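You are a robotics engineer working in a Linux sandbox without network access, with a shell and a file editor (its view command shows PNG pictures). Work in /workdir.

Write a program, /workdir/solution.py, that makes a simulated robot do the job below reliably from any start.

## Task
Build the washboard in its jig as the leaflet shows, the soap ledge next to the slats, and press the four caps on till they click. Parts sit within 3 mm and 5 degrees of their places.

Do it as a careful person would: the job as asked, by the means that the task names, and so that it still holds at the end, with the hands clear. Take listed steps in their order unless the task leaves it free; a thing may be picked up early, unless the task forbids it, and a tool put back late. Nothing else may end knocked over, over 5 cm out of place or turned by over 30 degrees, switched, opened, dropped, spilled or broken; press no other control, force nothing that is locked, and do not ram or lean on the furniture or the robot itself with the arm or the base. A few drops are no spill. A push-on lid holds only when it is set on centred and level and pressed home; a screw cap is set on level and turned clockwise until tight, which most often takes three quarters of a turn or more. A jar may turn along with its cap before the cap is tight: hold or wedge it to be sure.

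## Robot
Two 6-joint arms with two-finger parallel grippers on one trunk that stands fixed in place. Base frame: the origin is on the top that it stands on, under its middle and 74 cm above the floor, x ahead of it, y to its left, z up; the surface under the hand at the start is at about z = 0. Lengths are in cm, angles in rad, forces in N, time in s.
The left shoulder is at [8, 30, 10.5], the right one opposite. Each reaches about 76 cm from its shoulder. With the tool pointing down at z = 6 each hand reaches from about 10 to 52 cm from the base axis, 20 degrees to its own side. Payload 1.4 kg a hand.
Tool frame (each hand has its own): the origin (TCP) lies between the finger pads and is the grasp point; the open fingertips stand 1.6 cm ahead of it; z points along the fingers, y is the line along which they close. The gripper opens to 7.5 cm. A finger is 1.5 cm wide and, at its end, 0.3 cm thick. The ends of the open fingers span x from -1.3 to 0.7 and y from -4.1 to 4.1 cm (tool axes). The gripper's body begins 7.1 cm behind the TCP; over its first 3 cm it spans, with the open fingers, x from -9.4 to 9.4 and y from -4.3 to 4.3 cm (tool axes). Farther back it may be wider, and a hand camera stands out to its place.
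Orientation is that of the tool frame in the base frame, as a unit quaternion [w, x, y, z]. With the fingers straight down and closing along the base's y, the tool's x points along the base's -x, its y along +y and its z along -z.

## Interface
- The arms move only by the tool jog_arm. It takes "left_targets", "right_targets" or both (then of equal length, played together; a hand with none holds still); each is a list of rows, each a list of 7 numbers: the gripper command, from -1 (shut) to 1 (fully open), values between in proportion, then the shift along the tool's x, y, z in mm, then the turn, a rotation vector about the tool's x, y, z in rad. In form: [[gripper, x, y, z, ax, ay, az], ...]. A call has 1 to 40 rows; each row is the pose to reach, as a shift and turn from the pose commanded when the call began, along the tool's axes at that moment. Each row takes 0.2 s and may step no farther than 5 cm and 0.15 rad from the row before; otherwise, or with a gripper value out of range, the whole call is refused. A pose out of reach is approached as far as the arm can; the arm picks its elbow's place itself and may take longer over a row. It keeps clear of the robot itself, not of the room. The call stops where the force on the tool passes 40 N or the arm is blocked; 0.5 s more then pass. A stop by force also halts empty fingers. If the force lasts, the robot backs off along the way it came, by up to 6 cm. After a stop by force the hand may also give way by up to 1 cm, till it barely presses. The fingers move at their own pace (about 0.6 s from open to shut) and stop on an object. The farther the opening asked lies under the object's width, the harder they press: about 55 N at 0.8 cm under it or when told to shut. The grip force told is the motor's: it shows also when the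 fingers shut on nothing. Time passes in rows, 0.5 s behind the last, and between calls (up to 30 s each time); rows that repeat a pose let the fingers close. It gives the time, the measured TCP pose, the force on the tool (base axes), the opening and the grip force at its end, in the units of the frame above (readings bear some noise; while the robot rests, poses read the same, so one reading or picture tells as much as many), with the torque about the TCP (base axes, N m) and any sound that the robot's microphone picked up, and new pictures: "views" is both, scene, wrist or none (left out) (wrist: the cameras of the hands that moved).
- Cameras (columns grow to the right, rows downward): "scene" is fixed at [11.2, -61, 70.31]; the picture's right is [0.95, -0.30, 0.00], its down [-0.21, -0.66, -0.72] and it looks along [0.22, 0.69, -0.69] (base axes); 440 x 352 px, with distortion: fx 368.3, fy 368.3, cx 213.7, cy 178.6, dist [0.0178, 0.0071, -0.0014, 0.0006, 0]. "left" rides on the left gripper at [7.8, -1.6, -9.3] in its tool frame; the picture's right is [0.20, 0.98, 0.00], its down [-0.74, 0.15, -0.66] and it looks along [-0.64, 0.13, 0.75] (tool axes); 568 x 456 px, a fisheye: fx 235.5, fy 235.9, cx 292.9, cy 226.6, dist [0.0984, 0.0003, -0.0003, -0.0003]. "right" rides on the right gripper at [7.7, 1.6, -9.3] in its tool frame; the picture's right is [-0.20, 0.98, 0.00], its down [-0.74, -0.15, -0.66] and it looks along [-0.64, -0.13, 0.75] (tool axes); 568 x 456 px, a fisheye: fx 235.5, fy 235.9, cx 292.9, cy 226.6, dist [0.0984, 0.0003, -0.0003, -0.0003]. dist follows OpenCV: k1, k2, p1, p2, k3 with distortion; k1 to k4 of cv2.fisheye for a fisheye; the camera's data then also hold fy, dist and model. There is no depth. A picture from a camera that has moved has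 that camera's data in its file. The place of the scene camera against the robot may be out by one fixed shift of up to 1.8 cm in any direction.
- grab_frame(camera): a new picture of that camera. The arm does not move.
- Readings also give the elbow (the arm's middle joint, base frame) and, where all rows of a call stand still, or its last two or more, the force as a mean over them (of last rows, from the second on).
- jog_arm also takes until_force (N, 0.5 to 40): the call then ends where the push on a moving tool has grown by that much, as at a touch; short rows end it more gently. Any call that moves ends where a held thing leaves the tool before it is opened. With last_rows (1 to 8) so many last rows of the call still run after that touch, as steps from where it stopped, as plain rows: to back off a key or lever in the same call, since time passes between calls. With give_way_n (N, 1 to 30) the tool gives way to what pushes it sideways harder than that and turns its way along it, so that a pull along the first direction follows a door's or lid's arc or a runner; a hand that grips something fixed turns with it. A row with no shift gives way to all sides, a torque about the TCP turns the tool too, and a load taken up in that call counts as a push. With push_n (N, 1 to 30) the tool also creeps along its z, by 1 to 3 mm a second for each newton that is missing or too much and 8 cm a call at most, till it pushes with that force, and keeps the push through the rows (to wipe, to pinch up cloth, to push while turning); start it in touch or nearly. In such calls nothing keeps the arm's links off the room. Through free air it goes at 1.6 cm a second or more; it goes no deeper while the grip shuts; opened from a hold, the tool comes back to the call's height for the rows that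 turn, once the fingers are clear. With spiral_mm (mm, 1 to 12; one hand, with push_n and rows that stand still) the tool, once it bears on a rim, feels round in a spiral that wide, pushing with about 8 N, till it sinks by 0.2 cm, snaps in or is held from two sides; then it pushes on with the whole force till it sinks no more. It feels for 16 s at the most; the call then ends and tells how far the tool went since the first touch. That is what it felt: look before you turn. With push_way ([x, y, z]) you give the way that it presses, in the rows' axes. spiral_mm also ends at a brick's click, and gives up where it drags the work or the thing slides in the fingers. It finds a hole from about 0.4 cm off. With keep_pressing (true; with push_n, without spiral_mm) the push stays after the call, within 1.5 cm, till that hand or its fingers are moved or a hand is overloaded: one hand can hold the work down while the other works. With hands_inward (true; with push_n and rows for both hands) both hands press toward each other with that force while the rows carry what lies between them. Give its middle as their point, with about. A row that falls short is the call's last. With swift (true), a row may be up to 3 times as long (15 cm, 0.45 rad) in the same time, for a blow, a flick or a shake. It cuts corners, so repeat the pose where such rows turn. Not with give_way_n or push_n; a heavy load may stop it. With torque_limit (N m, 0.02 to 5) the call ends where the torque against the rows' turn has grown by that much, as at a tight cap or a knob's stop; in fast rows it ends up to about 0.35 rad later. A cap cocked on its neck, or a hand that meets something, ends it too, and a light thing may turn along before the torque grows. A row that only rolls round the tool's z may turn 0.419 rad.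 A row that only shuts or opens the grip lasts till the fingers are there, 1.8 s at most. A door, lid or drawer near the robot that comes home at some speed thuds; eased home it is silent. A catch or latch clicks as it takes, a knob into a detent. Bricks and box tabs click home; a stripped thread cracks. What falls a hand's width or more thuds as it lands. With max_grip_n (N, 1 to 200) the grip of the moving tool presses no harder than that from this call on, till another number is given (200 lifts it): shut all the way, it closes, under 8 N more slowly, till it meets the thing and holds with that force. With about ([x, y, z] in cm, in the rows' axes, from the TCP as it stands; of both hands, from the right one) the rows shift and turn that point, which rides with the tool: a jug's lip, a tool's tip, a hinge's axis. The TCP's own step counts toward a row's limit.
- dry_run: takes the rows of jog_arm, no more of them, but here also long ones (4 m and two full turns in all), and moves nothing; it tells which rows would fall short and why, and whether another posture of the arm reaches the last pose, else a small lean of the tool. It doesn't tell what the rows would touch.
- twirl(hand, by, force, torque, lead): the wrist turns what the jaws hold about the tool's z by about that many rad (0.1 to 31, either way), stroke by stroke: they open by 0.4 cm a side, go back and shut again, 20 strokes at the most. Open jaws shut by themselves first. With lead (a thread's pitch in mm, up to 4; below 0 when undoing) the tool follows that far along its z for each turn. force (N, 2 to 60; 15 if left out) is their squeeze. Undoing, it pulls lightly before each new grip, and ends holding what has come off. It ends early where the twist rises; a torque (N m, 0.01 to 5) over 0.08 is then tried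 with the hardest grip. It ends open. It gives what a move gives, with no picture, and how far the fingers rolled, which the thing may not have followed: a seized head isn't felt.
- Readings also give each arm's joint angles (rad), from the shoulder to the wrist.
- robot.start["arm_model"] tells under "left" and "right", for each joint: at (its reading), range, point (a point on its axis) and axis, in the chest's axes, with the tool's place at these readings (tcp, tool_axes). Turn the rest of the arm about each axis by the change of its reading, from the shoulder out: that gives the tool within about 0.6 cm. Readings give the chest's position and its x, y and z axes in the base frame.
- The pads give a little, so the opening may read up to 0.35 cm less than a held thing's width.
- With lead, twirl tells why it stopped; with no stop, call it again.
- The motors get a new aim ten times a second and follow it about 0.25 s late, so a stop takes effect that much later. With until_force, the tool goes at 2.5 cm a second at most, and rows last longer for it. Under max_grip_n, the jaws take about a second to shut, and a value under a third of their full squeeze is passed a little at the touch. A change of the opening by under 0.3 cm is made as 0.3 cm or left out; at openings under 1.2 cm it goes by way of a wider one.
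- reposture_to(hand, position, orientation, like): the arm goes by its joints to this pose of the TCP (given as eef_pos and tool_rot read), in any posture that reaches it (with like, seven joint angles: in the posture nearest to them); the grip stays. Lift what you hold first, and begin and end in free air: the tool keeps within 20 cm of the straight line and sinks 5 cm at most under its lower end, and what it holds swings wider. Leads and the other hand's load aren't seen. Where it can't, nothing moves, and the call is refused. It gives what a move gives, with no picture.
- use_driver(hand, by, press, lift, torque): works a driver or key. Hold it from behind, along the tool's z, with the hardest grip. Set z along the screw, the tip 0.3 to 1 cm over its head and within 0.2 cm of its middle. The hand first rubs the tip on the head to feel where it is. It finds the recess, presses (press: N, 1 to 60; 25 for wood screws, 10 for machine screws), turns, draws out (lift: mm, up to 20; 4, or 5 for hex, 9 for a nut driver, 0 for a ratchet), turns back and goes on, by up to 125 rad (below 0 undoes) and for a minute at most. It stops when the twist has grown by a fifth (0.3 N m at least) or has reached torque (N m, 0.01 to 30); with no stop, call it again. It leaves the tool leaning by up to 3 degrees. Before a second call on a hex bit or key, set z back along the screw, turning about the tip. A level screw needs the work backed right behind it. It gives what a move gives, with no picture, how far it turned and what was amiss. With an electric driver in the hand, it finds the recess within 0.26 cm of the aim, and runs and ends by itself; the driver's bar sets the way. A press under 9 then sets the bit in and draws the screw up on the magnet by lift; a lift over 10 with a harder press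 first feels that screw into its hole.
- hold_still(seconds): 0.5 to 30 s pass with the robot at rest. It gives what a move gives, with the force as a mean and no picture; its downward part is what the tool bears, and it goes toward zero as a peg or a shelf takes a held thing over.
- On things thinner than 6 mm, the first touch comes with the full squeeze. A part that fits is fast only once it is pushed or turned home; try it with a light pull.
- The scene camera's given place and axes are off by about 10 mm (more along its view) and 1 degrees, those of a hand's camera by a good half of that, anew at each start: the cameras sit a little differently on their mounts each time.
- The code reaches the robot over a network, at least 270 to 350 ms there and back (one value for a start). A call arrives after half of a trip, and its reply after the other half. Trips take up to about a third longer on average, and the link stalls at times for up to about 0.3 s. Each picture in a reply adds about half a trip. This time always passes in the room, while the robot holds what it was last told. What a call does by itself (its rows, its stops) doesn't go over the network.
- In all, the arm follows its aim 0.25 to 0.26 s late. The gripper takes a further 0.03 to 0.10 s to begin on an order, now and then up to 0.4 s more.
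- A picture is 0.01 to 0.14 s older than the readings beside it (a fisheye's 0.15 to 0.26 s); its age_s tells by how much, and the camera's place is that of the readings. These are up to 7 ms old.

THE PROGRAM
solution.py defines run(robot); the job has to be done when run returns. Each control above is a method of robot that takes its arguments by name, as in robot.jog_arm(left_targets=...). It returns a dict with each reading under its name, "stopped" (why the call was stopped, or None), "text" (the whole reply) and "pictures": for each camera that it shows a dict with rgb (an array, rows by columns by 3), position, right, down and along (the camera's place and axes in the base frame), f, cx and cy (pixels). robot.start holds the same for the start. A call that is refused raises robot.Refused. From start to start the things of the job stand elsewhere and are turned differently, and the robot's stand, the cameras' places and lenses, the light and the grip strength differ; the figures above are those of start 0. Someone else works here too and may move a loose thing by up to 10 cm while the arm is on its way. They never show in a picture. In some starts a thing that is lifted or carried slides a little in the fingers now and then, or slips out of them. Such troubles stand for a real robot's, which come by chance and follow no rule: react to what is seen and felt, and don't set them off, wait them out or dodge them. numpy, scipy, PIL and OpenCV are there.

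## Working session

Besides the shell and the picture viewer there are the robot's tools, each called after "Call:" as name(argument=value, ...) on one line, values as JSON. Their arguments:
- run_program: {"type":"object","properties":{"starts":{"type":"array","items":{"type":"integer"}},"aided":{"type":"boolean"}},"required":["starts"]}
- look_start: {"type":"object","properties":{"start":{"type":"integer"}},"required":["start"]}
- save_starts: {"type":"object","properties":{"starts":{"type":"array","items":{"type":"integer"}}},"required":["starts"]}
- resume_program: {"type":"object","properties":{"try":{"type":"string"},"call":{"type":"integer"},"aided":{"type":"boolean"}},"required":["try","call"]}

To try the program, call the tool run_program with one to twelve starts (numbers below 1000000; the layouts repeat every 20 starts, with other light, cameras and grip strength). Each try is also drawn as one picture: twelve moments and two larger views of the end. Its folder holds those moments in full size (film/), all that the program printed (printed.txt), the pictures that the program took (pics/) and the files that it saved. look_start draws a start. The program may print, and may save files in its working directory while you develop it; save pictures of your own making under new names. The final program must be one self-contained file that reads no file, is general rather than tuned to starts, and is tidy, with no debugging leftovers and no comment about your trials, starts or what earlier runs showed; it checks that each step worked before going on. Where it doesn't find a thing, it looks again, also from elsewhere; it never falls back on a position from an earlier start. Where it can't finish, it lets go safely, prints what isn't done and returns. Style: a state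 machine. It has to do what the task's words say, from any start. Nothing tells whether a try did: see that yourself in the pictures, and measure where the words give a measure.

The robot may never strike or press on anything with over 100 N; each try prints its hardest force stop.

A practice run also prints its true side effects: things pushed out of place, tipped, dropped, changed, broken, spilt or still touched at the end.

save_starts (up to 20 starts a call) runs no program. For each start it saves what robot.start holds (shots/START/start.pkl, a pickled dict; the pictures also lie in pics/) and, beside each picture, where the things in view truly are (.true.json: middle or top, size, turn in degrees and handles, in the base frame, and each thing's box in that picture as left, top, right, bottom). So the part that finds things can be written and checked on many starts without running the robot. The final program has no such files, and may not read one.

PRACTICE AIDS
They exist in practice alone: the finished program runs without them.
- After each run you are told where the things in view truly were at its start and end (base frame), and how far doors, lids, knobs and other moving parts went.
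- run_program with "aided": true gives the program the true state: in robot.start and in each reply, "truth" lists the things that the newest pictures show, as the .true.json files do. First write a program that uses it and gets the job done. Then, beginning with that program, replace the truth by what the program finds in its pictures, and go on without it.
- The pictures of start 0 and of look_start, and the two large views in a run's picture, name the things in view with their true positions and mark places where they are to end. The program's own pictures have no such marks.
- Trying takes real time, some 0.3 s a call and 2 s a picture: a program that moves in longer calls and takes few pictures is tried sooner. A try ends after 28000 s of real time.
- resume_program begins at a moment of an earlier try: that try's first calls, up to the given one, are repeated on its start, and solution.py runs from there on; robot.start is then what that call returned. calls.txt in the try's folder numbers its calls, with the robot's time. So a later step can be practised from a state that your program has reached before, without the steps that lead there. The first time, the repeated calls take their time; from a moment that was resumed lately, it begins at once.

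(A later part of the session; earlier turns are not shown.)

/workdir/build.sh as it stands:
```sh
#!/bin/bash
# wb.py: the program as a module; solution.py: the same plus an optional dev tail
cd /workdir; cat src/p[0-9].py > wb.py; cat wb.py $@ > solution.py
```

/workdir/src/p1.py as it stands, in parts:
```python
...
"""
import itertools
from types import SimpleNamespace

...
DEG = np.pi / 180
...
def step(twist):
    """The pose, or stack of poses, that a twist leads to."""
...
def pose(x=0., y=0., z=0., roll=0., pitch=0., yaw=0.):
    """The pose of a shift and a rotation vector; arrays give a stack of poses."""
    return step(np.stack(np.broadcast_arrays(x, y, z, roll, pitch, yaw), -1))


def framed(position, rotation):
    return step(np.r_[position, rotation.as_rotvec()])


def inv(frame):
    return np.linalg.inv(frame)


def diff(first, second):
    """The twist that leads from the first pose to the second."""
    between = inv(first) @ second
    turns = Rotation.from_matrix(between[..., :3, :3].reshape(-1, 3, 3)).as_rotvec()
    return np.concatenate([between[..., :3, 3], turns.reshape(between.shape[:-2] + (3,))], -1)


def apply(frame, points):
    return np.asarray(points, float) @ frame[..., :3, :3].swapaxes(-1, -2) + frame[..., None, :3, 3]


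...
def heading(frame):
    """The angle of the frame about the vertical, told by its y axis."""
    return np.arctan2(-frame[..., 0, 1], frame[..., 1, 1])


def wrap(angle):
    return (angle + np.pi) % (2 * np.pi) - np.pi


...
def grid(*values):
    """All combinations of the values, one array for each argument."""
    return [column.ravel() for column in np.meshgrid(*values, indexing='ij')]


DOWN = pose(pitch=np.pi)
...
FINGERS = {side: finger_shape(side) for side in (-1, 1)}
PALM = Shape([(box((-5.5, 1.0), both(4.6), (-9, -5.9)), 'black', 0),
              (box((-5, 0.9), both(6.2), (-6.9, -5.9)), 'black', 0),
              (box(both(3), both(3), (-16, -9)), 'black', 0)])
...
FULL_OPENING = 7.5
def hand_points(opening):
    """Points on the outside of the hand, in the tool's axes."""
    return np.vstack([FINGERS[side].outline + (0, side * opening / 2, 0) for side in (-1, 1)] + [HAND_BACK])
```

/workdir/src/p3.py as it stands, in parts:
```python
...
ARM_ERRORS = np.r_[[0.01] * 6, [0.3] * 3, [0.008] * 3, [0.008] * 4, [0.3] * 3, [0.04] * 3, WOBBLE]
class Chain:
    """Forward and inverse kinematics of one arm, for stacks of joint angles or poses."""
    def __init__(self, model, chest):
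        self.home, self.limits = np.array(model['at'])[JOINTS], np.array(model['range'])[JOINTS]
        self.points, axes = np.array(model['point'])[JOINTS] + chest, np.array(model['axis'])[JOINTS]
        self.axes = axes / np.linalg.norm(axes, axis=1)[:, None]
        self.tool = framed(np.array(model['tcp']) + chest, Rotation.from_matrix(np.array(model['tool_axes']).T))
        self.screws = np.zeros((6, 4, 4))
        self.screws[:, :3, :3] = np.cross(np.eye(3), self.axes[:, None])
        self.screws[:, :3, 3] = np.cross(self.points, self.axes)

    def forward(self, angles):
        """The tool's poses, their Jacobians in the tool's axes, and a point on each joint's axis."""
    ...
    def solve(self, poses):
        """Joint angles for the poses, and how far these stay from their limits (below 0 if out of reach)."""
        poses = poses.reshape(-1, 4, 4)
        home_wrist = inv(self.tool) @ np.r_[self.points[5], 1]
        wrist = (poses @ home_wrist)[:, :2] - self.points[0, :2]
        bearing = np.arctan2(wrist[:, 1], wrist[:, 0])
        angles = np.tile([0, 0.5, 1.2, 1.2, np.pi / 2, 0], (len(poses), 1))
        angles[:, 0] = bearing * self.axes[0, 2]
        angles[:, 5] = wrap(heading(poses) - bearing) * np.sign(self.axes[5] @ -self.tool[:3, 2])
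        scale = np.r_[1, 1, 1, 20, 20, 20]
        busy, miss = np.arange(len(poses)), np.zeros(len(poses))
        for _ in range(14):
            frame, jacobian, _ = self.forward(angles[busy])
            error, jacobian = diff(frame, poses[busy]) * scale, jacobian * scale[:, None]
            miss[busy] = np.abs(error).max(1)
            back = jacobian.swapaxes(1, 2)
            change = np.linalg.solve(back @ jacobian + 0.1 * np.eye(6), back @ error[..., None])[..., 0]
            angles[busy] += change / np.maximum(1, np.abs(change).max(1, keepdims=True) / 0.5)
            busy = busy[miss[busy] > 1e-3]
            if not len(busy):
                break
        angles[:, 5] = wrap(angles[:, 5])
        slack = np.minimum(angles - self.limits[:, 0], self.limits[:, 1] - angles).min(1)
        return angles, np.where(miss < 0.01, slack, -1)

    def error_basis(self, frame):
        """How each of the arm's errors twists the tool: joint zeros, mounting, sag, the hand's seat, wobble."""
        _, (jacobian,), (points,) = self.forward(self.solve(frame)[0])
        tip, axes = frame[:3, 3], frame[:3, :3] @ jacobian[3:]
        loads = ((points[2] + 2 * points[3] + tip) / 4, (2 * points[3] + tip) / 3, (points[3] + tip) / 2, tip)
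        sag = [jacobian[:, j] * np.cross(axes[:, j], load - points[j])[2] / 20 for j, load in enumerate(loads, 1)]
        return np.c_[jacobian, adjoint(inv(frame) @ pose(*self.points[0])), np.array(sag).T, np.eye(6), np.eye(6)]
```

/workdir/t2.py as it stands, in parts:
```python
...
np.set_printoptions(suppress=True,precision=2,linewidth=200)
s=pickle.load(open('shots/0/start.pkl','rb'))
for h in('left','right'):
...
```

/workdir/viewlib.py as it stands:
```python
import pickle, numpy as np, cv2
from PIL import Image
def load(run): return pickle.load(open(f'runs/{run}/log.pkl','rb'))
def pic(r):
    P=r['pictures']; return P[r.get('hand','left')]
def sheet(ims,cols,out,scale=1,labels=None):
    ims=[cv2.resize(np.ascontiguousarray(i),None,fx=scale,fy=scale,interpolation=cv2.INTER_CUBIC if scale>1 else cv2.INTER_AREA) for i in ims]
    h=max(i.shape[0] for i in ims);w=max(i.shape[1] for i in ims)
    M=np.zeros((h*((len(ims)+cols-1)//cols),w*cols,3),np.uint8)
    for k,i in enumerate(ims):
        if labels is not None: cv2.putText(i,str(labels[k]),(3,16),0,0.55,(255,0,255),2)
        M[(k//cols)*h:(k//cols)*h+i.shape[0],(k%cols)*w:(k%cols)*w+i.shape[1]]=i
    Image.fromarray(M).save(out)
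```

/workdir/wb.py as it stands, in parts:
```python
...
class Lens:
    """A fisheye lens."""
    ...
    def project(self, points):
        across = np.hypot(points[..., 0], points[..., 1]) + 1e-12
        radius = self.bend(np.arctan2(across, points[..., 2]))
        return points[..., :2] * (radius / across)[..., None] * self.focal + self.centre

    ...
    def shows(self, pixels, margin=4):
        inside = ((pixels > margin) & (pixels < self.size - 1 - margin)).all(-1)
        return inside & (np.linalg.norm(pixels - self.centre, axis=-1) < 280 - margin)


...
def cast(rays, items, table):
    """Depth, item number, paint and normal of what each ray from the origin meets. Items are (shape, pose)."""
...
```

```bash
cd /workdir && cat > src/p4.py <<'EOF'


# ---------------------------------------------------------------- moving an arm

ROW_SHIFT, ROW_TURN = 3.0, 0.11
DITHER = np.array([6, 13, 13, 11, 10, 12]) * 1e-3


class Trouble(Exception):
    """A step did not go as planned."""


def between(start, end, shares, turn=None):
    """Poses on the straight way between two poses, turning about the vertical by the given angle."""
    turn = wrap(heading(end) - heading(start)) if turn is None else turn
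    first, last = np.eye(4), np.eye(4)
    first[:3, :3], last[:3, :3] = start[:3, :3], end[:3, :3]
    rest = diff(first, pose(yaw=-turn) @ last)
    poses = pose(yaw=shares * turn) @ first @ step(shares[:, None] * rest)
    poses[:, :3, 3] = start[:3, 3] + shares[:, None] * (end - start)[:3, 3]
    return poses


class Arm:
    """One arm: its readings, the pose last commanded, and the estimate of where its hand truly is."""

    def __init__(self, robot, name, first_slot):
        self.robot, self.name = robot, name
        self.chain = Chain(robot.start['arm_model'][name], np.array(robot.start['chest position']))
        self.take(robot.start)
        picture = robot.start['pictures'][name]
        axes = Rotation.from_matrix(np.c_[picture['right'], picture['down'], picture['along']])
        self.lens, self.eye = Lens(picture), inv(self.read) @ framed(picture['position'], axes)
        self.command = self.last_look = self.read
        self.lag, self.opening, self.errors = np.eye(4), FULL_OPENING, np.zeros(len(ARM_ERRORS))
        self.error_slot = first_slot + np.arange(len(ARM_ERRORS))
        self.eye_slot = first_slot + len(ARM_ERRORS) + np.arange(6)

    def take(self, reply):
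        w, x, y, z = reply[self.name + '_tool_rot']
        self.read = framed(reply[self.name + '_eef_pos'], Rotation.from_quat([x, y, z, w]))
        self.width, self.reply = reply[self.name + '_width'], reply

    def memory(self, read):
        """How much of the wobble seen in the last picture still holds at this reading."""
        moved = np.linalg.norm(diff(self.last_look, read) * (1, 1, 1, 20, 20, 20))
        return 1.0 if moved < 0.02 else 0.96 * np.exp(-moved / 30)

    def error(self, read):
        basis = self.chain.error_basis(read)
        basis[:, -6:] *= self.memory(read)
        return step(basis @ self.errors)

    @property
    def tool(self):
        return self.read @ self.error(self.read)

    def reading_for(self, tool):
        return tool @ inv(self.error(tool @ inv(self.error(tool))))

    def play(self, poses, **options):
        """Commands the poses, one to a row. Returns the reason if the robot stopped before the last."""
        while len(poses):
            twists = diff(self.command, poses[:40])
            count = max(1, int(np.cumprod(np.linalg.norm(twists[:, 3:], axis=1) < 1.6).sum()))
            grip = 2 * self.opening / FULL_OPENING - 1
            rows = [[float(grip), *(twist * (10, 10, 10, 1, 1, 1)).tolist()] for twist in twists[:count]]
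            self.take(self.robot.jog_arm(**{self.name + '_targets': rows}, **options))
            if self.reply['stopped']:
                self.command = self.read @ inv(self.lag)
                return self.reply['stopped']
            self.command, poses = poses[count - 1], poses[count:]
        return None

    def line(self, start, end, pace=1.0):
        """Rows from one pose to another that start and end gently and turn the way the wrist can."""
        (first, last), _ = self.chain.solve(np.array([start, end]))
        swing = (last - first)[0] * self.chain.axes[0, 2] - (last - first)[5] * self.chain.roll_sense
        turn = swing + wrap(heading(end) - heading(start) - swing)
        twist = diff(start, end)
        length = max(np.linalg.norm(twist[:3]) / ROW_SHIFT, max(abs(turn), np.linalg.norm(twist[3:])) / ROW_TURN)
        speed = np.minimum(1, np.convolve(np.ones(int(length / pace) + 2), np.ones(3) / 3))[:-1]
        return between(start, end, np.cumsum(speed) / speed.sum(), turn)

    def way(self, stops, pace=1.0):
        """Rows that take the tool through the true poses in straight lines."""
        aims = [self.command] + [self.reading_for(stop) @ inv(self.lag) for stop in stops]
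        return np.concatenate([self.line(start, end, pace) for start, end in zip(aims, aims[1:])])

    def shaken(self, poses, strength):
        """The poses with the joints rocked to and fro, which frees them of their friction."""
        rock = (strength * (-1.) ** np.arange(len(poses)))[:, None] * DITHER
        return poses @ step(rock @ self.chain.forward(self.chain.solve(poses[-1])[0])[1][0].T)

    def move(self, *stops, pace=1.0, settle=False):
        """Moves through free air. With settle, the arm is shaken to rest on the last pose."""
        rows = self.way(stops, pace)
        if self.chain.solve(rows)[1].min() < 0:
            raise Trouble('the way is out of reach')
        strength = np.r_[np.linspace(1.1, 0.35, 10 if settle else 0), 0, 0]
        stop = self.play(np.r_[rows, self.shaken(np.tile(rows[-1], (len(strength), 1, 1)), strength)])
        if stop:
            raise Trouble(stop)
        if settle:
            self.lag = inv(self.command) @ self.read

    def grip(self, opening, rows=3, **options):
        self.opening = opening
        self.play(np.tile(self.command, (rows, 1, 1)), **options)

    def picture(self):
        reply = self.robot.grab_frame(camera=self.name)
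        if self.name + '_eef_pos' in reply:
            self.take(reply)
        return SimpleNamespace(arm=self, image=reply['pictures'][self.name]['rgb'].astype(np.float32),
                               read=self.read, width=self.width, basis=self.chain.error_basis(self.read))

    def sees(self, tools, points):
        """Which of the points the camera shows past the open fingers, for each pose of the tool."""
        local = apply(inv(tools @ self.eye), points)
        pixels = self.lens.project(local)
        columns, rows = (np.clip(pixels[..., i] / 4, 0, self.lens.size[i] // 4 - 1).astype(int) for i in (0, 1))
        return self.lens.shows(pixels, 12) & self.free_view[rows, columns]

    @functools.cached_property
    def free_view(self):
        rows, columns = np.indices(self.lens.size[::-1] // 4)
        rays = self.lens.rays(4. * np.c_[columns.ravel(), rows.ravel()])
        hand = [(shape, inv(self.eye) @ frame) for shape, frame in hand_items(FULL_OPENING)]
        return (cast(rays, hand, pose(z=-1e3))[1] < 0).reshape(rows.shape)


def hand_items(width):
    return [(FINGERS[side], pose(y=side * width / 2)) for side in (-1, 1)] + [(PALM, np.eye(4))]
EOF
python - <<'EOF'
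import re
p='/workdir/src/p1.py';s=open(p).read();s=s.replace("import itertools\n","import functools\nimport itertools\n");open(p,'w').write(s)
p='/workdir/src/p3.py';s=open(p).read()
s=s.replace("        self.screws = np.zeros((6, 4, 4))\n","        self.roll_sense = np.sign(self.axes[5] @ self.tool[:3, 2])\n        self.screws = np.zeros((6, 4, 4))\n")
s=s.replace("wrap(heading(poses) - bearing) * np.sign(self.axes[5] @ -self.tool[:3, 2])","wrap(bearing - heading(poses)) * self.roll_sense")
open(p,'w').write(s)
EOF
cat > src/p6.py <<'EOF'


# ---------------------------------------------------------------- planning

def vantage(arm, points, lowest, farthest):
    """The reachable pose of the tool that shows the points best, with the hand above lowest and short of farthest."""
    middle = points.mean(0)
    inward = (arm.chain.points[0] - middle) * (1, 1, 0)
    inward /= np.linalg.norm(inward)
    yaw, pitch, lean, back, height = grid(np.arange(-180, 180, 22.5) * DEG, np.array([-25, -10, 5]) * DEG,
                                          np.array([0, 12, 24]) * DEG, np.arange(-4, 25, 4), np.arange(12, 33, 4))
    leaning = step(lean[:, None] * np.r_[0, 0, 0, np.cross(inward, (0, 0, 1))])
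    tools = leaning @ pose(yaw=yaw) @ pose(pitch=-pitch) @ DOWN
    cameras = middle + back[:, None] * inward + height[:, None] * (0, 0, 1)
    tools[:, :3, 3] = cameras - tools[:, :3, :3] @ arm.eye[:3, 3]
    hand = apply(tools, hand_points(FULL_OPENING)[::6])
    fit = (hand[..., 2].min(1) > lowest) & (hand[..., 0].max(1) < farthest)
    tools, cameras = tools[fit], cameras[fit]
    sight = cameras[:, None] - points
    distance = np.linalg.norm(sight, axis=2)
    worth = arm.sees(tools, points).mean(1) ** 2 * (sight[..., 2] / distance ** 1.5).mean(1)
    angles, slack = arm.chain.solve(tools)
    worth *= (slack > 0.12) / (1 + 0.05 * np.abs(angles - arm.chain.solve(arm.read)[0]).sum(1))
    if not worth.any():
        raise Trouble('no view of the place')
    return tools[worth.argmax()]


def patch(x, y, half_length, half_width):
    """Points spread over a rectangle on the table."""
    return np.c_[tuple(grid(x + half_length * np.linspace(-1, 1, 7), y + half_width * np.linspace(-1, 1, 7), [1.]))]
EOF
cat > devtail.py <<'EOF'


import pickle as _pickle
class Recorder:
    """dev: logs every reply"""
    def __init__(self, robot):
        self._robot = robot; self.start = robot.start; self.Refused = robot.Refused; self.log = [('start', {}, robot.start)]
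    def __getattr__(self, name):
        def call(**kw):
            r = getattr(self._robot, name)(**kw); self.log.append((name, kw, r)); return r
        return call
    def save(self): _pickle.dump(self.log, open('log.pkl', 'wb'))
EOF
cat > e4.py <<'EOF'
def run(robot):
    robot=Recorder(robot)
    arms=[Arm(robot,h,0) for h in('left','right')]
    park={'left':pose(24,44,12)@DOWN,'right':pose(24,-44,12)@DOWN}
    try:
        arms[1].move(park['right'])
        for a,ys in zip(arms,((0,15,30),(-3,-20,-36))):
            for y in ys:
                T=vantage(a,patch(33,y,17,12),9,48)
                a.move(T);a.picture();print(a.name,y,T[:3,3].round(1),(T@a.eye)[:3,3].round(1),np.degrees(heading(T)).round(),T[:3,2].round(2))
            a.move(park[a.name])
    finally: robot.save()
EOF
./build.sh devtail.py e4.py; cat > t3.py <<'EOF'
from wb import *
import pickle,time
s=pickle.load(open('shots/0/start.pkl','rb'))
R=SimpleNamespace(start=s)
arms=[Arm(R,h,0) for h in('left','right')]
for a,ys in zip(arms,((0,15,30),(-3,-20,-36))):
    for y in ys:
        t=time.time();P=patch(33,y,17,12);T=vantage(a,P,9,48)
        rows=a.way([T]);sl=a.chain.solve(rows)[1];a.command=a.read=T
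        print(a.name,y,T[:3,3].round(1),(T@a.eye)[:3,3].round(1),np.degrees(heading(T)).round(),T[:3,2].round(2),a.sees(T,P).mean(),len(rows),sl.min(),time.time()-t)
EOF
python t3.py
```

```text
left 0 [30.1  6.4 17.2] [30.3  3.  29. ] 68.0 [-0.16 -0.39 -0.91] 0.9387755102040817 14 -0.017387077316207256 0.37320995330810547
left 15 [31.4 18.1 17.2] [33. 15. 29.] 90.0 [-0.   -0.42 -0.91] 0.9387755102040817 6 0.18387506564543799 0.1652531623840332
left 30 [29.7 31.1 17.2] [33. 30. 29.] 135.0 [ 0.3  -0.3  -0.91] 0.9183673469387755 10 0.18437758196276688 0.15185761451721191
right -3 [32.7 -6.4 13.3] [33. -3. 25.] -68.0 [-0.16  0.39 -0.91] 0.9183673469387755 14 0.006471725465102773 0.18827533721923828
right -20 [ 30.4 -22.2  17.3] [ 33. -20.  29.] -112.0 [ 0.16  0.39 -0.91] 0.9387755102040817 10 0.1866327885021586 0.17354965209960938
right -36 [ 29.7 -37.   17.3] [ 33. -36.  29.] -135.0 [ 0.3   0.3  -0.91] 0.8979591836734694 7 0.15968699937572284 0.14905691146850586
```

```bash
cd /workdir && python - <<'EOF'
p='/workdir/src/p4.py';s=open(p).read()
s=s.replace("""        return np.concatenate([self.line(start, end, pace) for start, end in zip(aims, aims[1:])])
""","""        rows = np.concatenate([self.line(start, end, pace) for start, end in zip(aims, aims[1:])])
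        allowed = self.chain.forward(np.clip(self.chain.solve(rows)[0], *(self.chain.limits + (0.02, -0.02)).T))[0]
        if np.abs(allowed - rows)[:, :3, 3].max() > 4:
            raise Trouble('the way is out of reach')
        return allowed
""")
s=s.replace("""        if self.chain.solve(rows)[1].min() < 0:
            raise Trouble('the way is out of reach')
        strength""","        strength")
open(p,'w').write(s)
EOF
./build.sh devtail.py e4.py; python t3.py
```

```text
left 0 [30.1  6.4 17.2] [30.3  3.  29. ] 68.0 [-0.16 -0.39 -0.91] 0.9387755102040817 14 0.020000010684324554 0.26662755012512207
left 15 [31.4 18.1 17.2] [33. 15. 29.] 90.0 [-0.   -0.42 -0.91] 0.9387755102040817 6 0.1838750655881083 0.17696905136108398
left 30 [29.7 31.1 17.2] [33. 30. 29.] 135.0 [ 0.3  -0.3  -0.91] 0.9183673469387755 10 0.18437758479109023 0.21919727325439453
right -3 [32.7 -6.4 13.3] [33. -3. 25.] -68.0 [-0.16  0.39 -0.91] 0.9183673469387755 14 0.020000026968067575 0.2130424976348877
right -20 [ 30.4 -22.2  17.3] [ 33. -20.  29.] -112.0 [ 0.16  0.39 -0.91] 0.9387755102040817 10 0.18663278552165563 0.15777325630187988
right -36 [ 29.7 -37.   17.3] [ 33. -36.  29.] -135.0 [ 0.3   0.3  -0.91] 0.8979591836734694 7 0.1596869998628021 0.21288299560546875
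```

Call:
run_program(starts=[0,2,4,10], aided=true)

```text
start 0: the program ran to its end; ended at 40 s after 17 calls; force stops 0; side effects: none; picture: runs/008_start0/film.png
truly, at the start (base frame, cm): notched stile middle [33.6, 33.1, 3.3], turned -87.0 degrees; cover strip middle [38.1, 37.3, 2.1], turned -88.0 degrees; notched stile middle [38.7, 21.7, 3.3], turned -88.0 degrees; cover strip middle [38.5, 26.9, 2.1], turned -88.0 degrees; ribbed slat middle [26.2, -20.0, 2.4], turned -90.0 degrees; ribbed slat middle [30.6, -20.0, 2.4], turned -90.0 degrees; ribbed slat middle [35.0, -20.0, 2.4], turned -90.0 degrees; ribbed slat middle [39.4, -20.0, 2.4], turned -90.0 degrees; ribbed slat middle [43.8, -20.0, 2.4], turned -90.0 degrees; name board middle [50.1, -20.0, 2.4], turned -90.0 degrees; stud cap middle [27.8, -32.8, 1.6], turned 90.0 degrees; stud cap middle [32.8, -32.8, 1.6], turned 90.0 degrees; stud cap middle [41.0, -33.9, 1.6], turned 92.0 degrees; stud cap middle [44.9, -32.8, 1.6], turned 86.0 degrees; stile board middle [38.4, 29.5, 0.8], turned -88.0 degrees; slat board middle [38.8, -23.0, 0.8], turned -90.0 degrees
truly, at the end (base frame, cm): notched stile middle [33.6, 33.1, 3.3], turned -87.0 degrees; cover strip middle [38.1, 37.3, 2.1], turned -88.0 degrees; notched stile middle [38.7, 21.7, 3.3], turned -88.0 degrees; cover strip middle [38.5, 26.9, 2.1], turned -88.0 degrees; ribbed slat middle [26.2, -20.0, 2.4], turned -90.0 degrees; ribbed slat middle [30.6, -20.0, 2.4], turned -90.0 degrees; ribbed slat middle [35.0, -20.0, 2.4], turned -90.0 degrees; ribbed slat middle [39.4, -20.0, 2.4], turned -90.0 degrees; ribbed slat middle [43.8, -20.0, 2.4], turned -90.0 degrees; name board middle [50.1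, -20.0, 2.4], turned -90.0 degrees; stud cap middle [27.8, -32.8, 1.6], turned 90.0 degrees; stud cap middle [32.8, -32.8, 1.6], turned 90.0 degrees; teal t-shirt middle [32.2, -59.9, 3.5], its own corners (two of the hem, then the upper outer ends) [[34.7, -65.9, 0.1], [29.9, -60.8, 0.1], [33.3, -49.3, 0.1], [36.1, -57.5, 0.1]], the middle of its top edge [34.3, -58.3, 7.7], 17% lying open; stile board middle [38.4, 29.5, 0.8], turned -88.0 degrees; slat board middle [38.8, -23.0, 0.8], turned -90.0 degrees; new soap bar middle [20.2, -80.5, 1.1], turned -94.0 degrees
left 0 [30.1  6.4 17.2] [30.3  3.  29. ] 68.0 [-0.16 -0.39 -0.91]
left 15 [31.4 18.1 17.2] [33. 15. 29.] 90.0 [-0.   -0.42 -0.91]
left 30 [29.7 31.1 17.2] [33. 30. 29.] 135.0 [ 0.3  -0.3  -0.91]
right -3 [ 27.1 -12.1  17.3] [27.3 -8.7 29. ] -68.0 [-0.16  0.39 -0.91]
right -20 [ 30.4 -22.2  17.3] [ 33. -20.  29.] -112.0 [ 0.16  0.39 -0.91]
right -36 [ 29.7 -37.   17.3] [ 33. -36.  29.] -135.0 [ 0.3   0.3  -0.91]

start 2: the program ran to its end; ended at 41 s after 17 calls; force stops 0; side effects: none; picture: runs/008_start2/film.png
truly, at the start (base frame, cm): notched stile middle [27.5, 23.7, 3.3], turned 86.0 degrees; cover strip middle [36.9, 28.7, 2.1], turned -90.0 degrees; notched stile middle [36.9, 13.1, 3.3], turned -90.0 degrees; cover strip middle [36.9, 18.3, 2.1], turned -90.0 degrees; ribbed slat middle [26.2, -30.0, 2.4], turned -90.0 degrees; ribbed slat middle [30.6, -30.0, 2.4], turned -90.0 degrees; ribbed slat middle [35.0, -30.0, 2.4], turned -90.0 degrees; ribbed slat middle [39.4, -30.0, 2.4], turned -90.0 degrees; ribbed slat middle [43.8, -30.0, 2.4], turned -90.0 degrees; name board middle [50.1, -30.0, 2.4], turned -90.0 degrees; stud cap middle [27.8, -42.8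, 1.6], turned 90.0 degrees; stud cap middle [32.8, -42.8, 1.6], turned 90.0 degrees; stud cap middle [37.8, -42.8, 1.6], turned 90.0 degrees; stud cap middle [42.8, -42.8, 1.6], turned 90.0 degrees; slat board middle [38.8, -33.0, 0.8], turned -90.0 degrees; stile board middle [36.9, 20.9, 0.8], turned -90.0 degrees
truly, at the end (base frame, cm): notched stile middle [27.5, 23.7, 3.3], turned 86.0 degrees; cover strip middle [36.9, 28.7, 2.1], turned -90.0 degrees; notched stile middle [36.9, 13.1, 3.3], turned -90.0 degrees; cover strip middle [36.9, 18.3, 2.1], turned -90.0 degrees; ribbed slat middle [26.2, -30.0, 2.4], turned -90.0 degrees; ribbed slat middle [30.6, -30.0, 2.4], turned -90.0 degrees; ribbed slat middle [35.0, -30.0, 2.4], turned -90.0 degrees; ribbed slat middle [39.4, -30.0, 2.4], turned -90.0 degrees; ribbed slat middle [43.8, -30.0, 2.4], turned -90.0 degrees; name board middle [50.1, -30.0, 2.4], turned -90.0 degrees; stud cap middle [27.8, -42.8, 1.6], turned 90.0 degrees; stud cap middle [32.8, -42.8, 1.6], turned 90.0 degrees; stud cap middle [37.8, -42.8, 1.6], turned 90.0 degrees; stud cap middle [42.8, -42.8, 1.6], turned 90.0 degrees; slat board middle [38.8, -33.0, 0.8], turned -90.0 degrees; teal t-shirt middle [32.2, -69.9, 3.5], its own corners (two of the hem, then the upper outer ends) [[34.7, -75.9, 0.1], [29.9, -70.8, 0.1], [33.3, -59.3, 0.1], [36.1, -67.5, 0.1]], the middle of its top edge [34.3, -68.3, 7.7], 17% lying open
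left 0 [30.   6.4 17.2] [30.3  3.  29. ] 68.0 [-0.16 -0.39 -0.91]
left 15 [31.4 18.1 17.2] [33. 15. 29.] 90.0 [-0.   -0.42 -0.91]
left 30 [29.7 31.  17.2] [33. 30. 29.] 135.0 [ 0.3  -0.3  -0.91]
right -3 [29.8 -9.3 17.3] [30.2 -5.8 29. ] -68.0 [-0.16  0.39 -0.91]
right -20 [ 30.3 -22.2  17.3] [ 33. -20.  29.] -112.0 [ 0.16  0.39 -0.91]
right -36 [ 29.7 -37.   17.3] [ 33. -36.  29.] -135.0 [ 0.3   0.3  -0.91]

start 4: the program crashed; ended at 17 s after 8 calls; force stops 0; side effects: none; picture: runs/008_start4/film.png
truly, at the start (base frame, cm): notched stile middle [32.9, 14.2, 3.3], turned -87.0 degrees; cover strip middle [32.6, 19.4, 2.1], turned -87.0 degrees; notched stile middle [23.1, 1.8, 3.2], turned -89.0 degrees; cover strip middle [33.2, 9.0, 2.1], turned -87.0 degrees; ribbed slat middle [21.2, -35.0, 2.4], turned -90.0 degrees; ribbed slat middle [25.6, -35.0, 2.4], turned -90.0 degrees; ribbed slat middle [30.0, -35.0, 2.4], turned -90.0 degrees; ribbed slat middle [34.4, -35.0, 2.4], turned -90.0 degrees; ribbed slat middle [38.8, -35.0, 2.4], turned -90.0 degrees; name board middle [45.1, -35.0, 2.4], turned -90.0 degrees; stud cap middle [22.8, -47.8, 1.6], turned 90.0 degrees; stud cap middle [29.2, -46.5, 1.6], turned 140.0 degrees; stud cap middle [32.8, -47.8, 1.6], turned 90.0 degrees; stud cap middle [39.2, -49.3, 1.6], turned 67.0 degrees; teal t-shirt middle [27.2, -74.9, 3.5], its own corners (two of the hem, then the upper outer ends) [[29.7, -80.9, 0.1], [24.9, -75.8, 0.1], [28.3, -64.3, 0.1], [31.1, -72.5, 0.1]], the middle of its top edge [29.3, -73.3, 7.7], 17% lying open; stile board middle [33.0, 11.6, 0.8], turned -87.0 degrees
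truly, at the end (base frame, cm): notched stile middle [32.9, 14.2, 3.3], turned -87.0 degrees; cover strip middle [32.6, 19.4, 2.1], turned -87.0 degrees; notched stile middle [23.1, 1.8, 3.2], turned -89.0 degrees; cover strip middle [33.2, 9.0, 2.1], turned -87.0 degrees; ribbed slat middle [21.2, -35.0, 2.4], turned -90.0 degrees; ribbed slat middle [25.6, -35.0, 2.4], turned -90.0 degrees; ribbed slat middle [30.0, -35.0, 2.4], turned -90.0 degrees; ribbed slat middle [34.4, -35.0, 2.4], turned -90.0 degrees; ribbed slat middle [38.8, -35.0, 2.4], turned -90.0 degrees; name board middle [45.1, -35.0, 2.4], turned -90.0 degrees; stud cap middle [22.8, -47.8, 1.6], turned 90.0 degrees; stud cap middle [29.2, -46.5, 1.6], turned 140.0 degrees; stud cap middle [32.8, -47.8, 1.6], turned 90.0 degrees; stud cap middle [39.2, -49.3, 1.6], turned 67.0 degrees; slat board middle [33.8, -38.0, 0.8], turned -90.0 degrees; stile board middle [33.0, 11.6, 0.8], turned -87.0 degrees
left 0 [30.1  6.4 17.2] [30.3  3.  29. ] 68.0 [-0.16 -0.39 -0.91]
left 15 [31.5 18.1 17.2] [33. 15. 29.] 90.0 [-0.   -0.42 -0.91]
left 30 [29.7 31.1 17.2] [33. 30. 29.] 135.0 [ 0.3  -0.3  -0.91]
Traceback (most recent call last):
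  File "solution.py", line 655, in run
    a.move(park[a.name])
    ~~~~~~^^^^^^^^^^^^^^
  File "solution.py", line 570, in move
    raise Trouble(stop)
<run_path>.Trouble: stopped in row 10 (left hand): the arm was blocked; the commanded pose is now the measured one

start 10: the program ran to its end; ended at 41 s after 17 calls; force stops 0; side effects: none; picture: runs/008_start10/film.png
truly, at the start (base frame, cm): notched stile middle [38.8, 25.1, 3.3], turned -90.0 degrees; cover strip middle [38.8, 30.3, 2.1], turned -90.0 degrees; notched stile middle [25.6, 13.3, 2.9], turned 91.0 degrees; cover strip middle [38.8, 19.9, 2.1], turned -90.0 degrees; ribbed slat middle [26.2, -25.0, 2.4], turned -90.0 degrees; ribbed slat middle [30.6, -25.0, 2.4], turned -90.0 degrees; ribbed slat middle [35.0, -25.0, 2.4], turned -90.0 degrees; ribbed slat middle [39.4, -25.0, 2.4], turned -90.0 degrees; ribbed slat middle [43.8, -25.0, 2.4], turned -90.0 degrees; name board middle [50.1, -25.0, 2.4], turned -90.0 degrees; stud cap middle [27.8, -37.8, 1.6], turned 90.0 degrees; stud cap middle [34.2, -37.3, 1.6], turned 19.0 degrees; stud cap middle [37.8, -37.8, 1.6], turned 90.0 degrees; stud cap middle [42.8, -37.8, 1.6], turned 90.0 degrees; slat board middle [38.8, -28.0, 0.8], turned -90.0 degrees; stile board middle [38.8, 22.5, 0.8], turned -90.0 degrees
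truly, at the end (base frame, cm): notched stile middle [38.8, 25.1, 3.3], turned -90.0 degrees; cover strip middle [38.8, 30.3, 2.1], turned -90.0 degrees; notched stile middle [25.6, 13.3, 2.9], turned 91.0 degrees; cover strip middle [38.8, 19.9, 2.1], turned -90.0 degrees; ribbed slat middle [26.2, -25.0, 2.4], turned -90.0 degrees; ribbed slat middle [30.6, -25.0, 2.4], turned -90.0 degrees; ribbed slat middle [35.0, -25.0, 2.4], turned -90.0 degrees; ribbed slat middle [39.4, -25.0, 2.4], turned -90.0 degrees; ribbed slat middle [43.8, -25.0, 2.4], turned -90.0 degrees; name board middle [50.1, -25.0, 2.4], turned -90.0 degrees; stud cap middle [27.8, -37.8, 1.6], turned 90.0 degrees; stud cap middle [34.2, -37.3, 1.6], turned 19.0 degrees; stud cap middle [37.8, -37.8, 1.6], turned 90.0 degrees; stud cap middle [42.8, -37.8, 1.6], turned 90.0 degrees; slat board middle [38.8, -28.0, 0.8], turned -90.0 degrees; teal t-shirt middle [32.2, -64.9, 3.5], its own corners (two of the hem, then the upper outer ends) [[34.7, -70.9, 0.1], [29.9, -65.8, 0.1], [33.3, -54.3, 0.1], [36.1, -62.5, 0.1]], the middle of its top edge [34.3, -63.3, 7.7], 17% lying open
left 0 [30.   6.4 17.2] [30.3  3.  29. ] 68.0 [-0.16 -0.39 -0.91]
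left 15 [31.4 18.1 17.2] [33. 15. 29.] 90.0 [-0.   -0.42 -0.91]
left 30 [29.7 31.1 17.2] [33. 30. 29.] 135.0 [ 0.3  -0.3  -0.91]
right -3 [ 27.  -12.   17.3] [27.3 -8.7 29. ] -68.0 [-0.16  0.39 -0.91]
right -20 [ 30.4 -22.2  17.3] [ 33. -20.  29.] -112.0 [ 0.16  0.39 -0.91]
right -36 [ 33.7 -37.9  17.3] [ 36.9 -36.9  29. ] -135.0 [ 0.3   0.3  -0.91]
```

View /workdir/runs/008_start4/film.png

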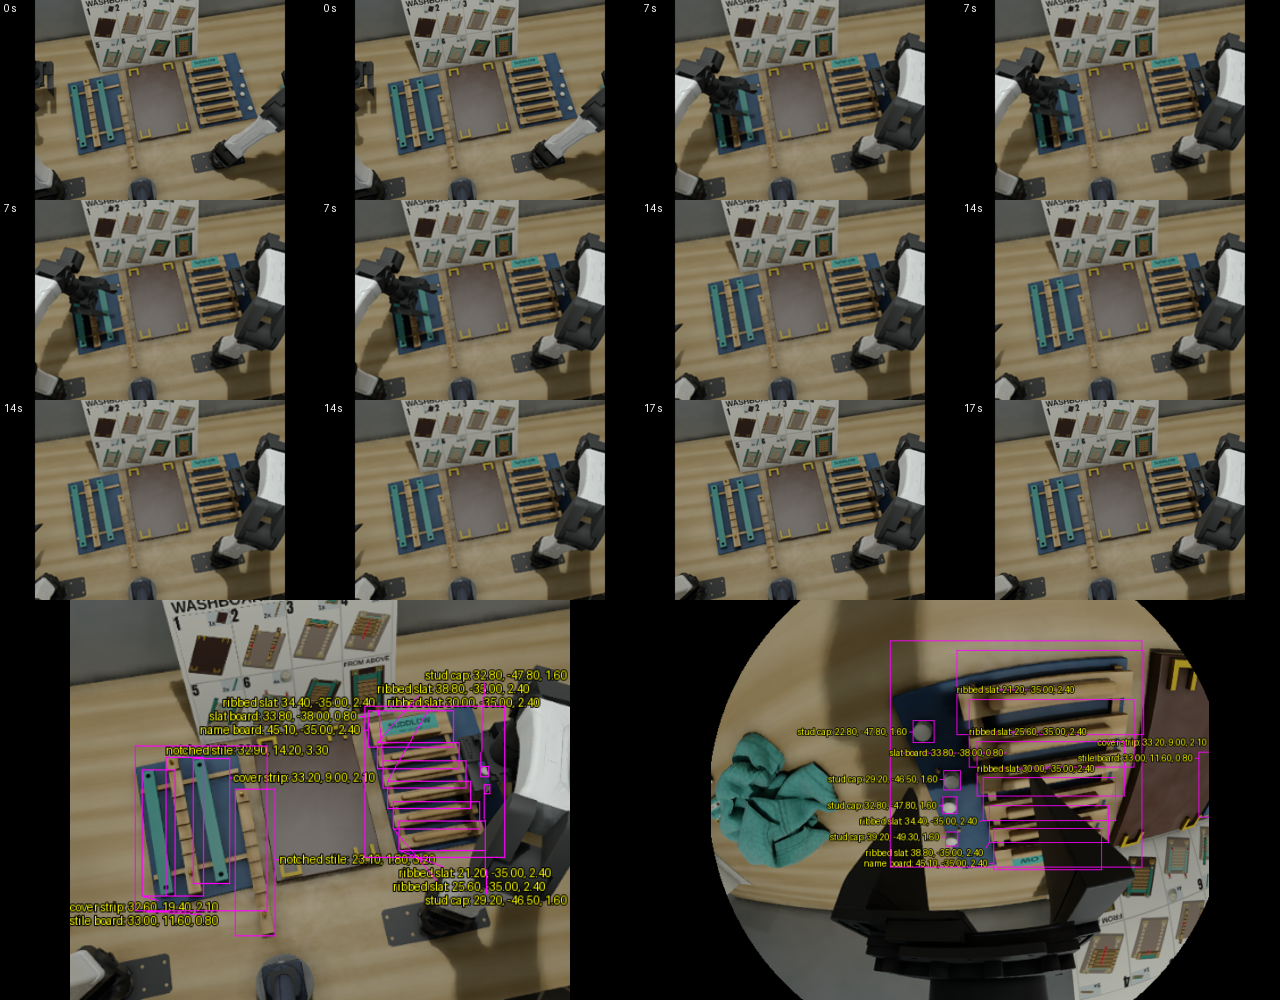

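```bash
cd /workdir && python -c "
from viewlib import *
L=load('008_start4');print(L[-1][2]['text']);print(np.round(L[-1][1]['left_targets'],2))
ims=[r['pictures'][k['camera']]['rgb'] for n,k,r in load('008_start10') if n=='grab_frame']
sheet(ims,3,'v/a.png');print([r for n,k,r in L if n=='grab_frame'][0].keys())"
```

```text
t: 17.3
left_eef_pos: [25.65, 32.81, 16.46]
left_tool_rot: [0.123, 0.713, -0.682, 0.111]
left_contact_force: [1.7, 0.1, 0.4]
left_wrist_torque: [-0.02, 0.05, -0.05]
left_width: 7.5
left_gripper_force: 0.2
left_joint angles: [-0.564, -0.098, 0.0, 1.859, 1.573, 1.297, 1.025]
left_elbow: [5.51, 29.71, 36.81]
right_eef_pos: [24.03, -44.07, 12.02]
right_tool_rot: [-0.002, -0.001, 1.0, 0.0]
right_contact_force: [-0.1, -0.2, 0.2]
right_wrist_torque: [0.04, 0.02, -0.01]
right_width: 7.5
right_gripper_force: 0.1
right_joint angles: [-0.559, -0.024, 0.0, 1.869, 1.3, 1.573, -0.56]
right_elbow: [7.19, -30.69, 36.89]
left joints allow a turn about the tool's z of: [0.0, 0.0]
the left forearm leant on something, up to 28 N
chest position: [0.01, -0.01, 10.49]
chest axes: [[1.0, 0.0, 0.0], [0.0, 1.0, 0.0], [0.0, 0.0, 1.0]]
stops so far: 1
stopped in row 10 (left hand): the arm was blocked; the commanded pose is now the measured one
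[[ 1.000e+00 -2.080e+00 -7.500e-01 -1.300e-01 -1.000e-02 -1.000e-02
   3.000e-02]
 [ 1.000e+00 -6.250e+00 -2.240e+00 -3.900e-01 -4.000e-02 -2.000e-02
   9.000e-02]
 [ 1.000e+00 -1.250e+01 -4.480e+00 -7.800e-01 -8.000e-02 -4.000e-02
   1.900e-01]
 [ 1.000e+00 -1.875e+01 -6.720e+00 -1.160e+00 -1.200e-01 -6.000e-02
   2.900e-01]
 [ 1.000e+00 -2.500e+01 -8.960e+00 -1.550e+00 -1.600e-01 -8.000e-02
   3.800e-01]
 [ 1.000e+00 -3.125e+01 -1.120e+01 -1.940e+00 -2.000e-01 -9.000e-02
   4.800e-01]
 [ 1.000e+00 -3.750e+01 -1.345e+01 -2.330e+00 -2.300e-01 -1.100e-01
   5.800e-01]
 [ 1.000e+00 -4.375e+01 -1.569e+01 -2.720e+00 -2.600e-01 -1.300e-01
   6.800e-01]
 [ 1.000e+00 -4.995e+01 -1.865e+01 -2.850e+00 -2.900e-01 -1.500e-01
   7.800e-01]
 [ 1.000e+00 -5.612e+01 -2.222e+01 -2.720e+00 -3.100e-01 -1.600e-01
   8.800e-01]
 [ 1.000e+00 -6.234e+01 -2.488e+01 -2.900e+00 -3.400e-01 -1.800e-01
   9.900e-01]
 [ 1.000e+00 -6.862e+01 -2.662e+01 -3.460e+00 -3.600e-01 -1.900e-01
   1.090e+00]
 [ 1.000e+00 -7.496e+01 -2.746e+01 -4.420e+00 -3.900e-01 -2.000e-01
   1.190e+00]
 [ 1.000e+00 -8.125e+01 -2.913e+01 -5.040e+00 -4.100e-01 -2.100e-01
   1.290e+00]
 [ 1.000e+00 -8.750e+01 -3.137e+01 -5.430e+00 -4.300e-01 -2.200e-01
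   1.390e+00]
 [ 1.000e+00 -9.375e+01 -3.361e+01 -5.820e+00 -4.500e-01 -2.300e-01
   1.500e+00]]
dict_keys(['stopped', 'text', 'taken', 'truth', 'pictures'])
```

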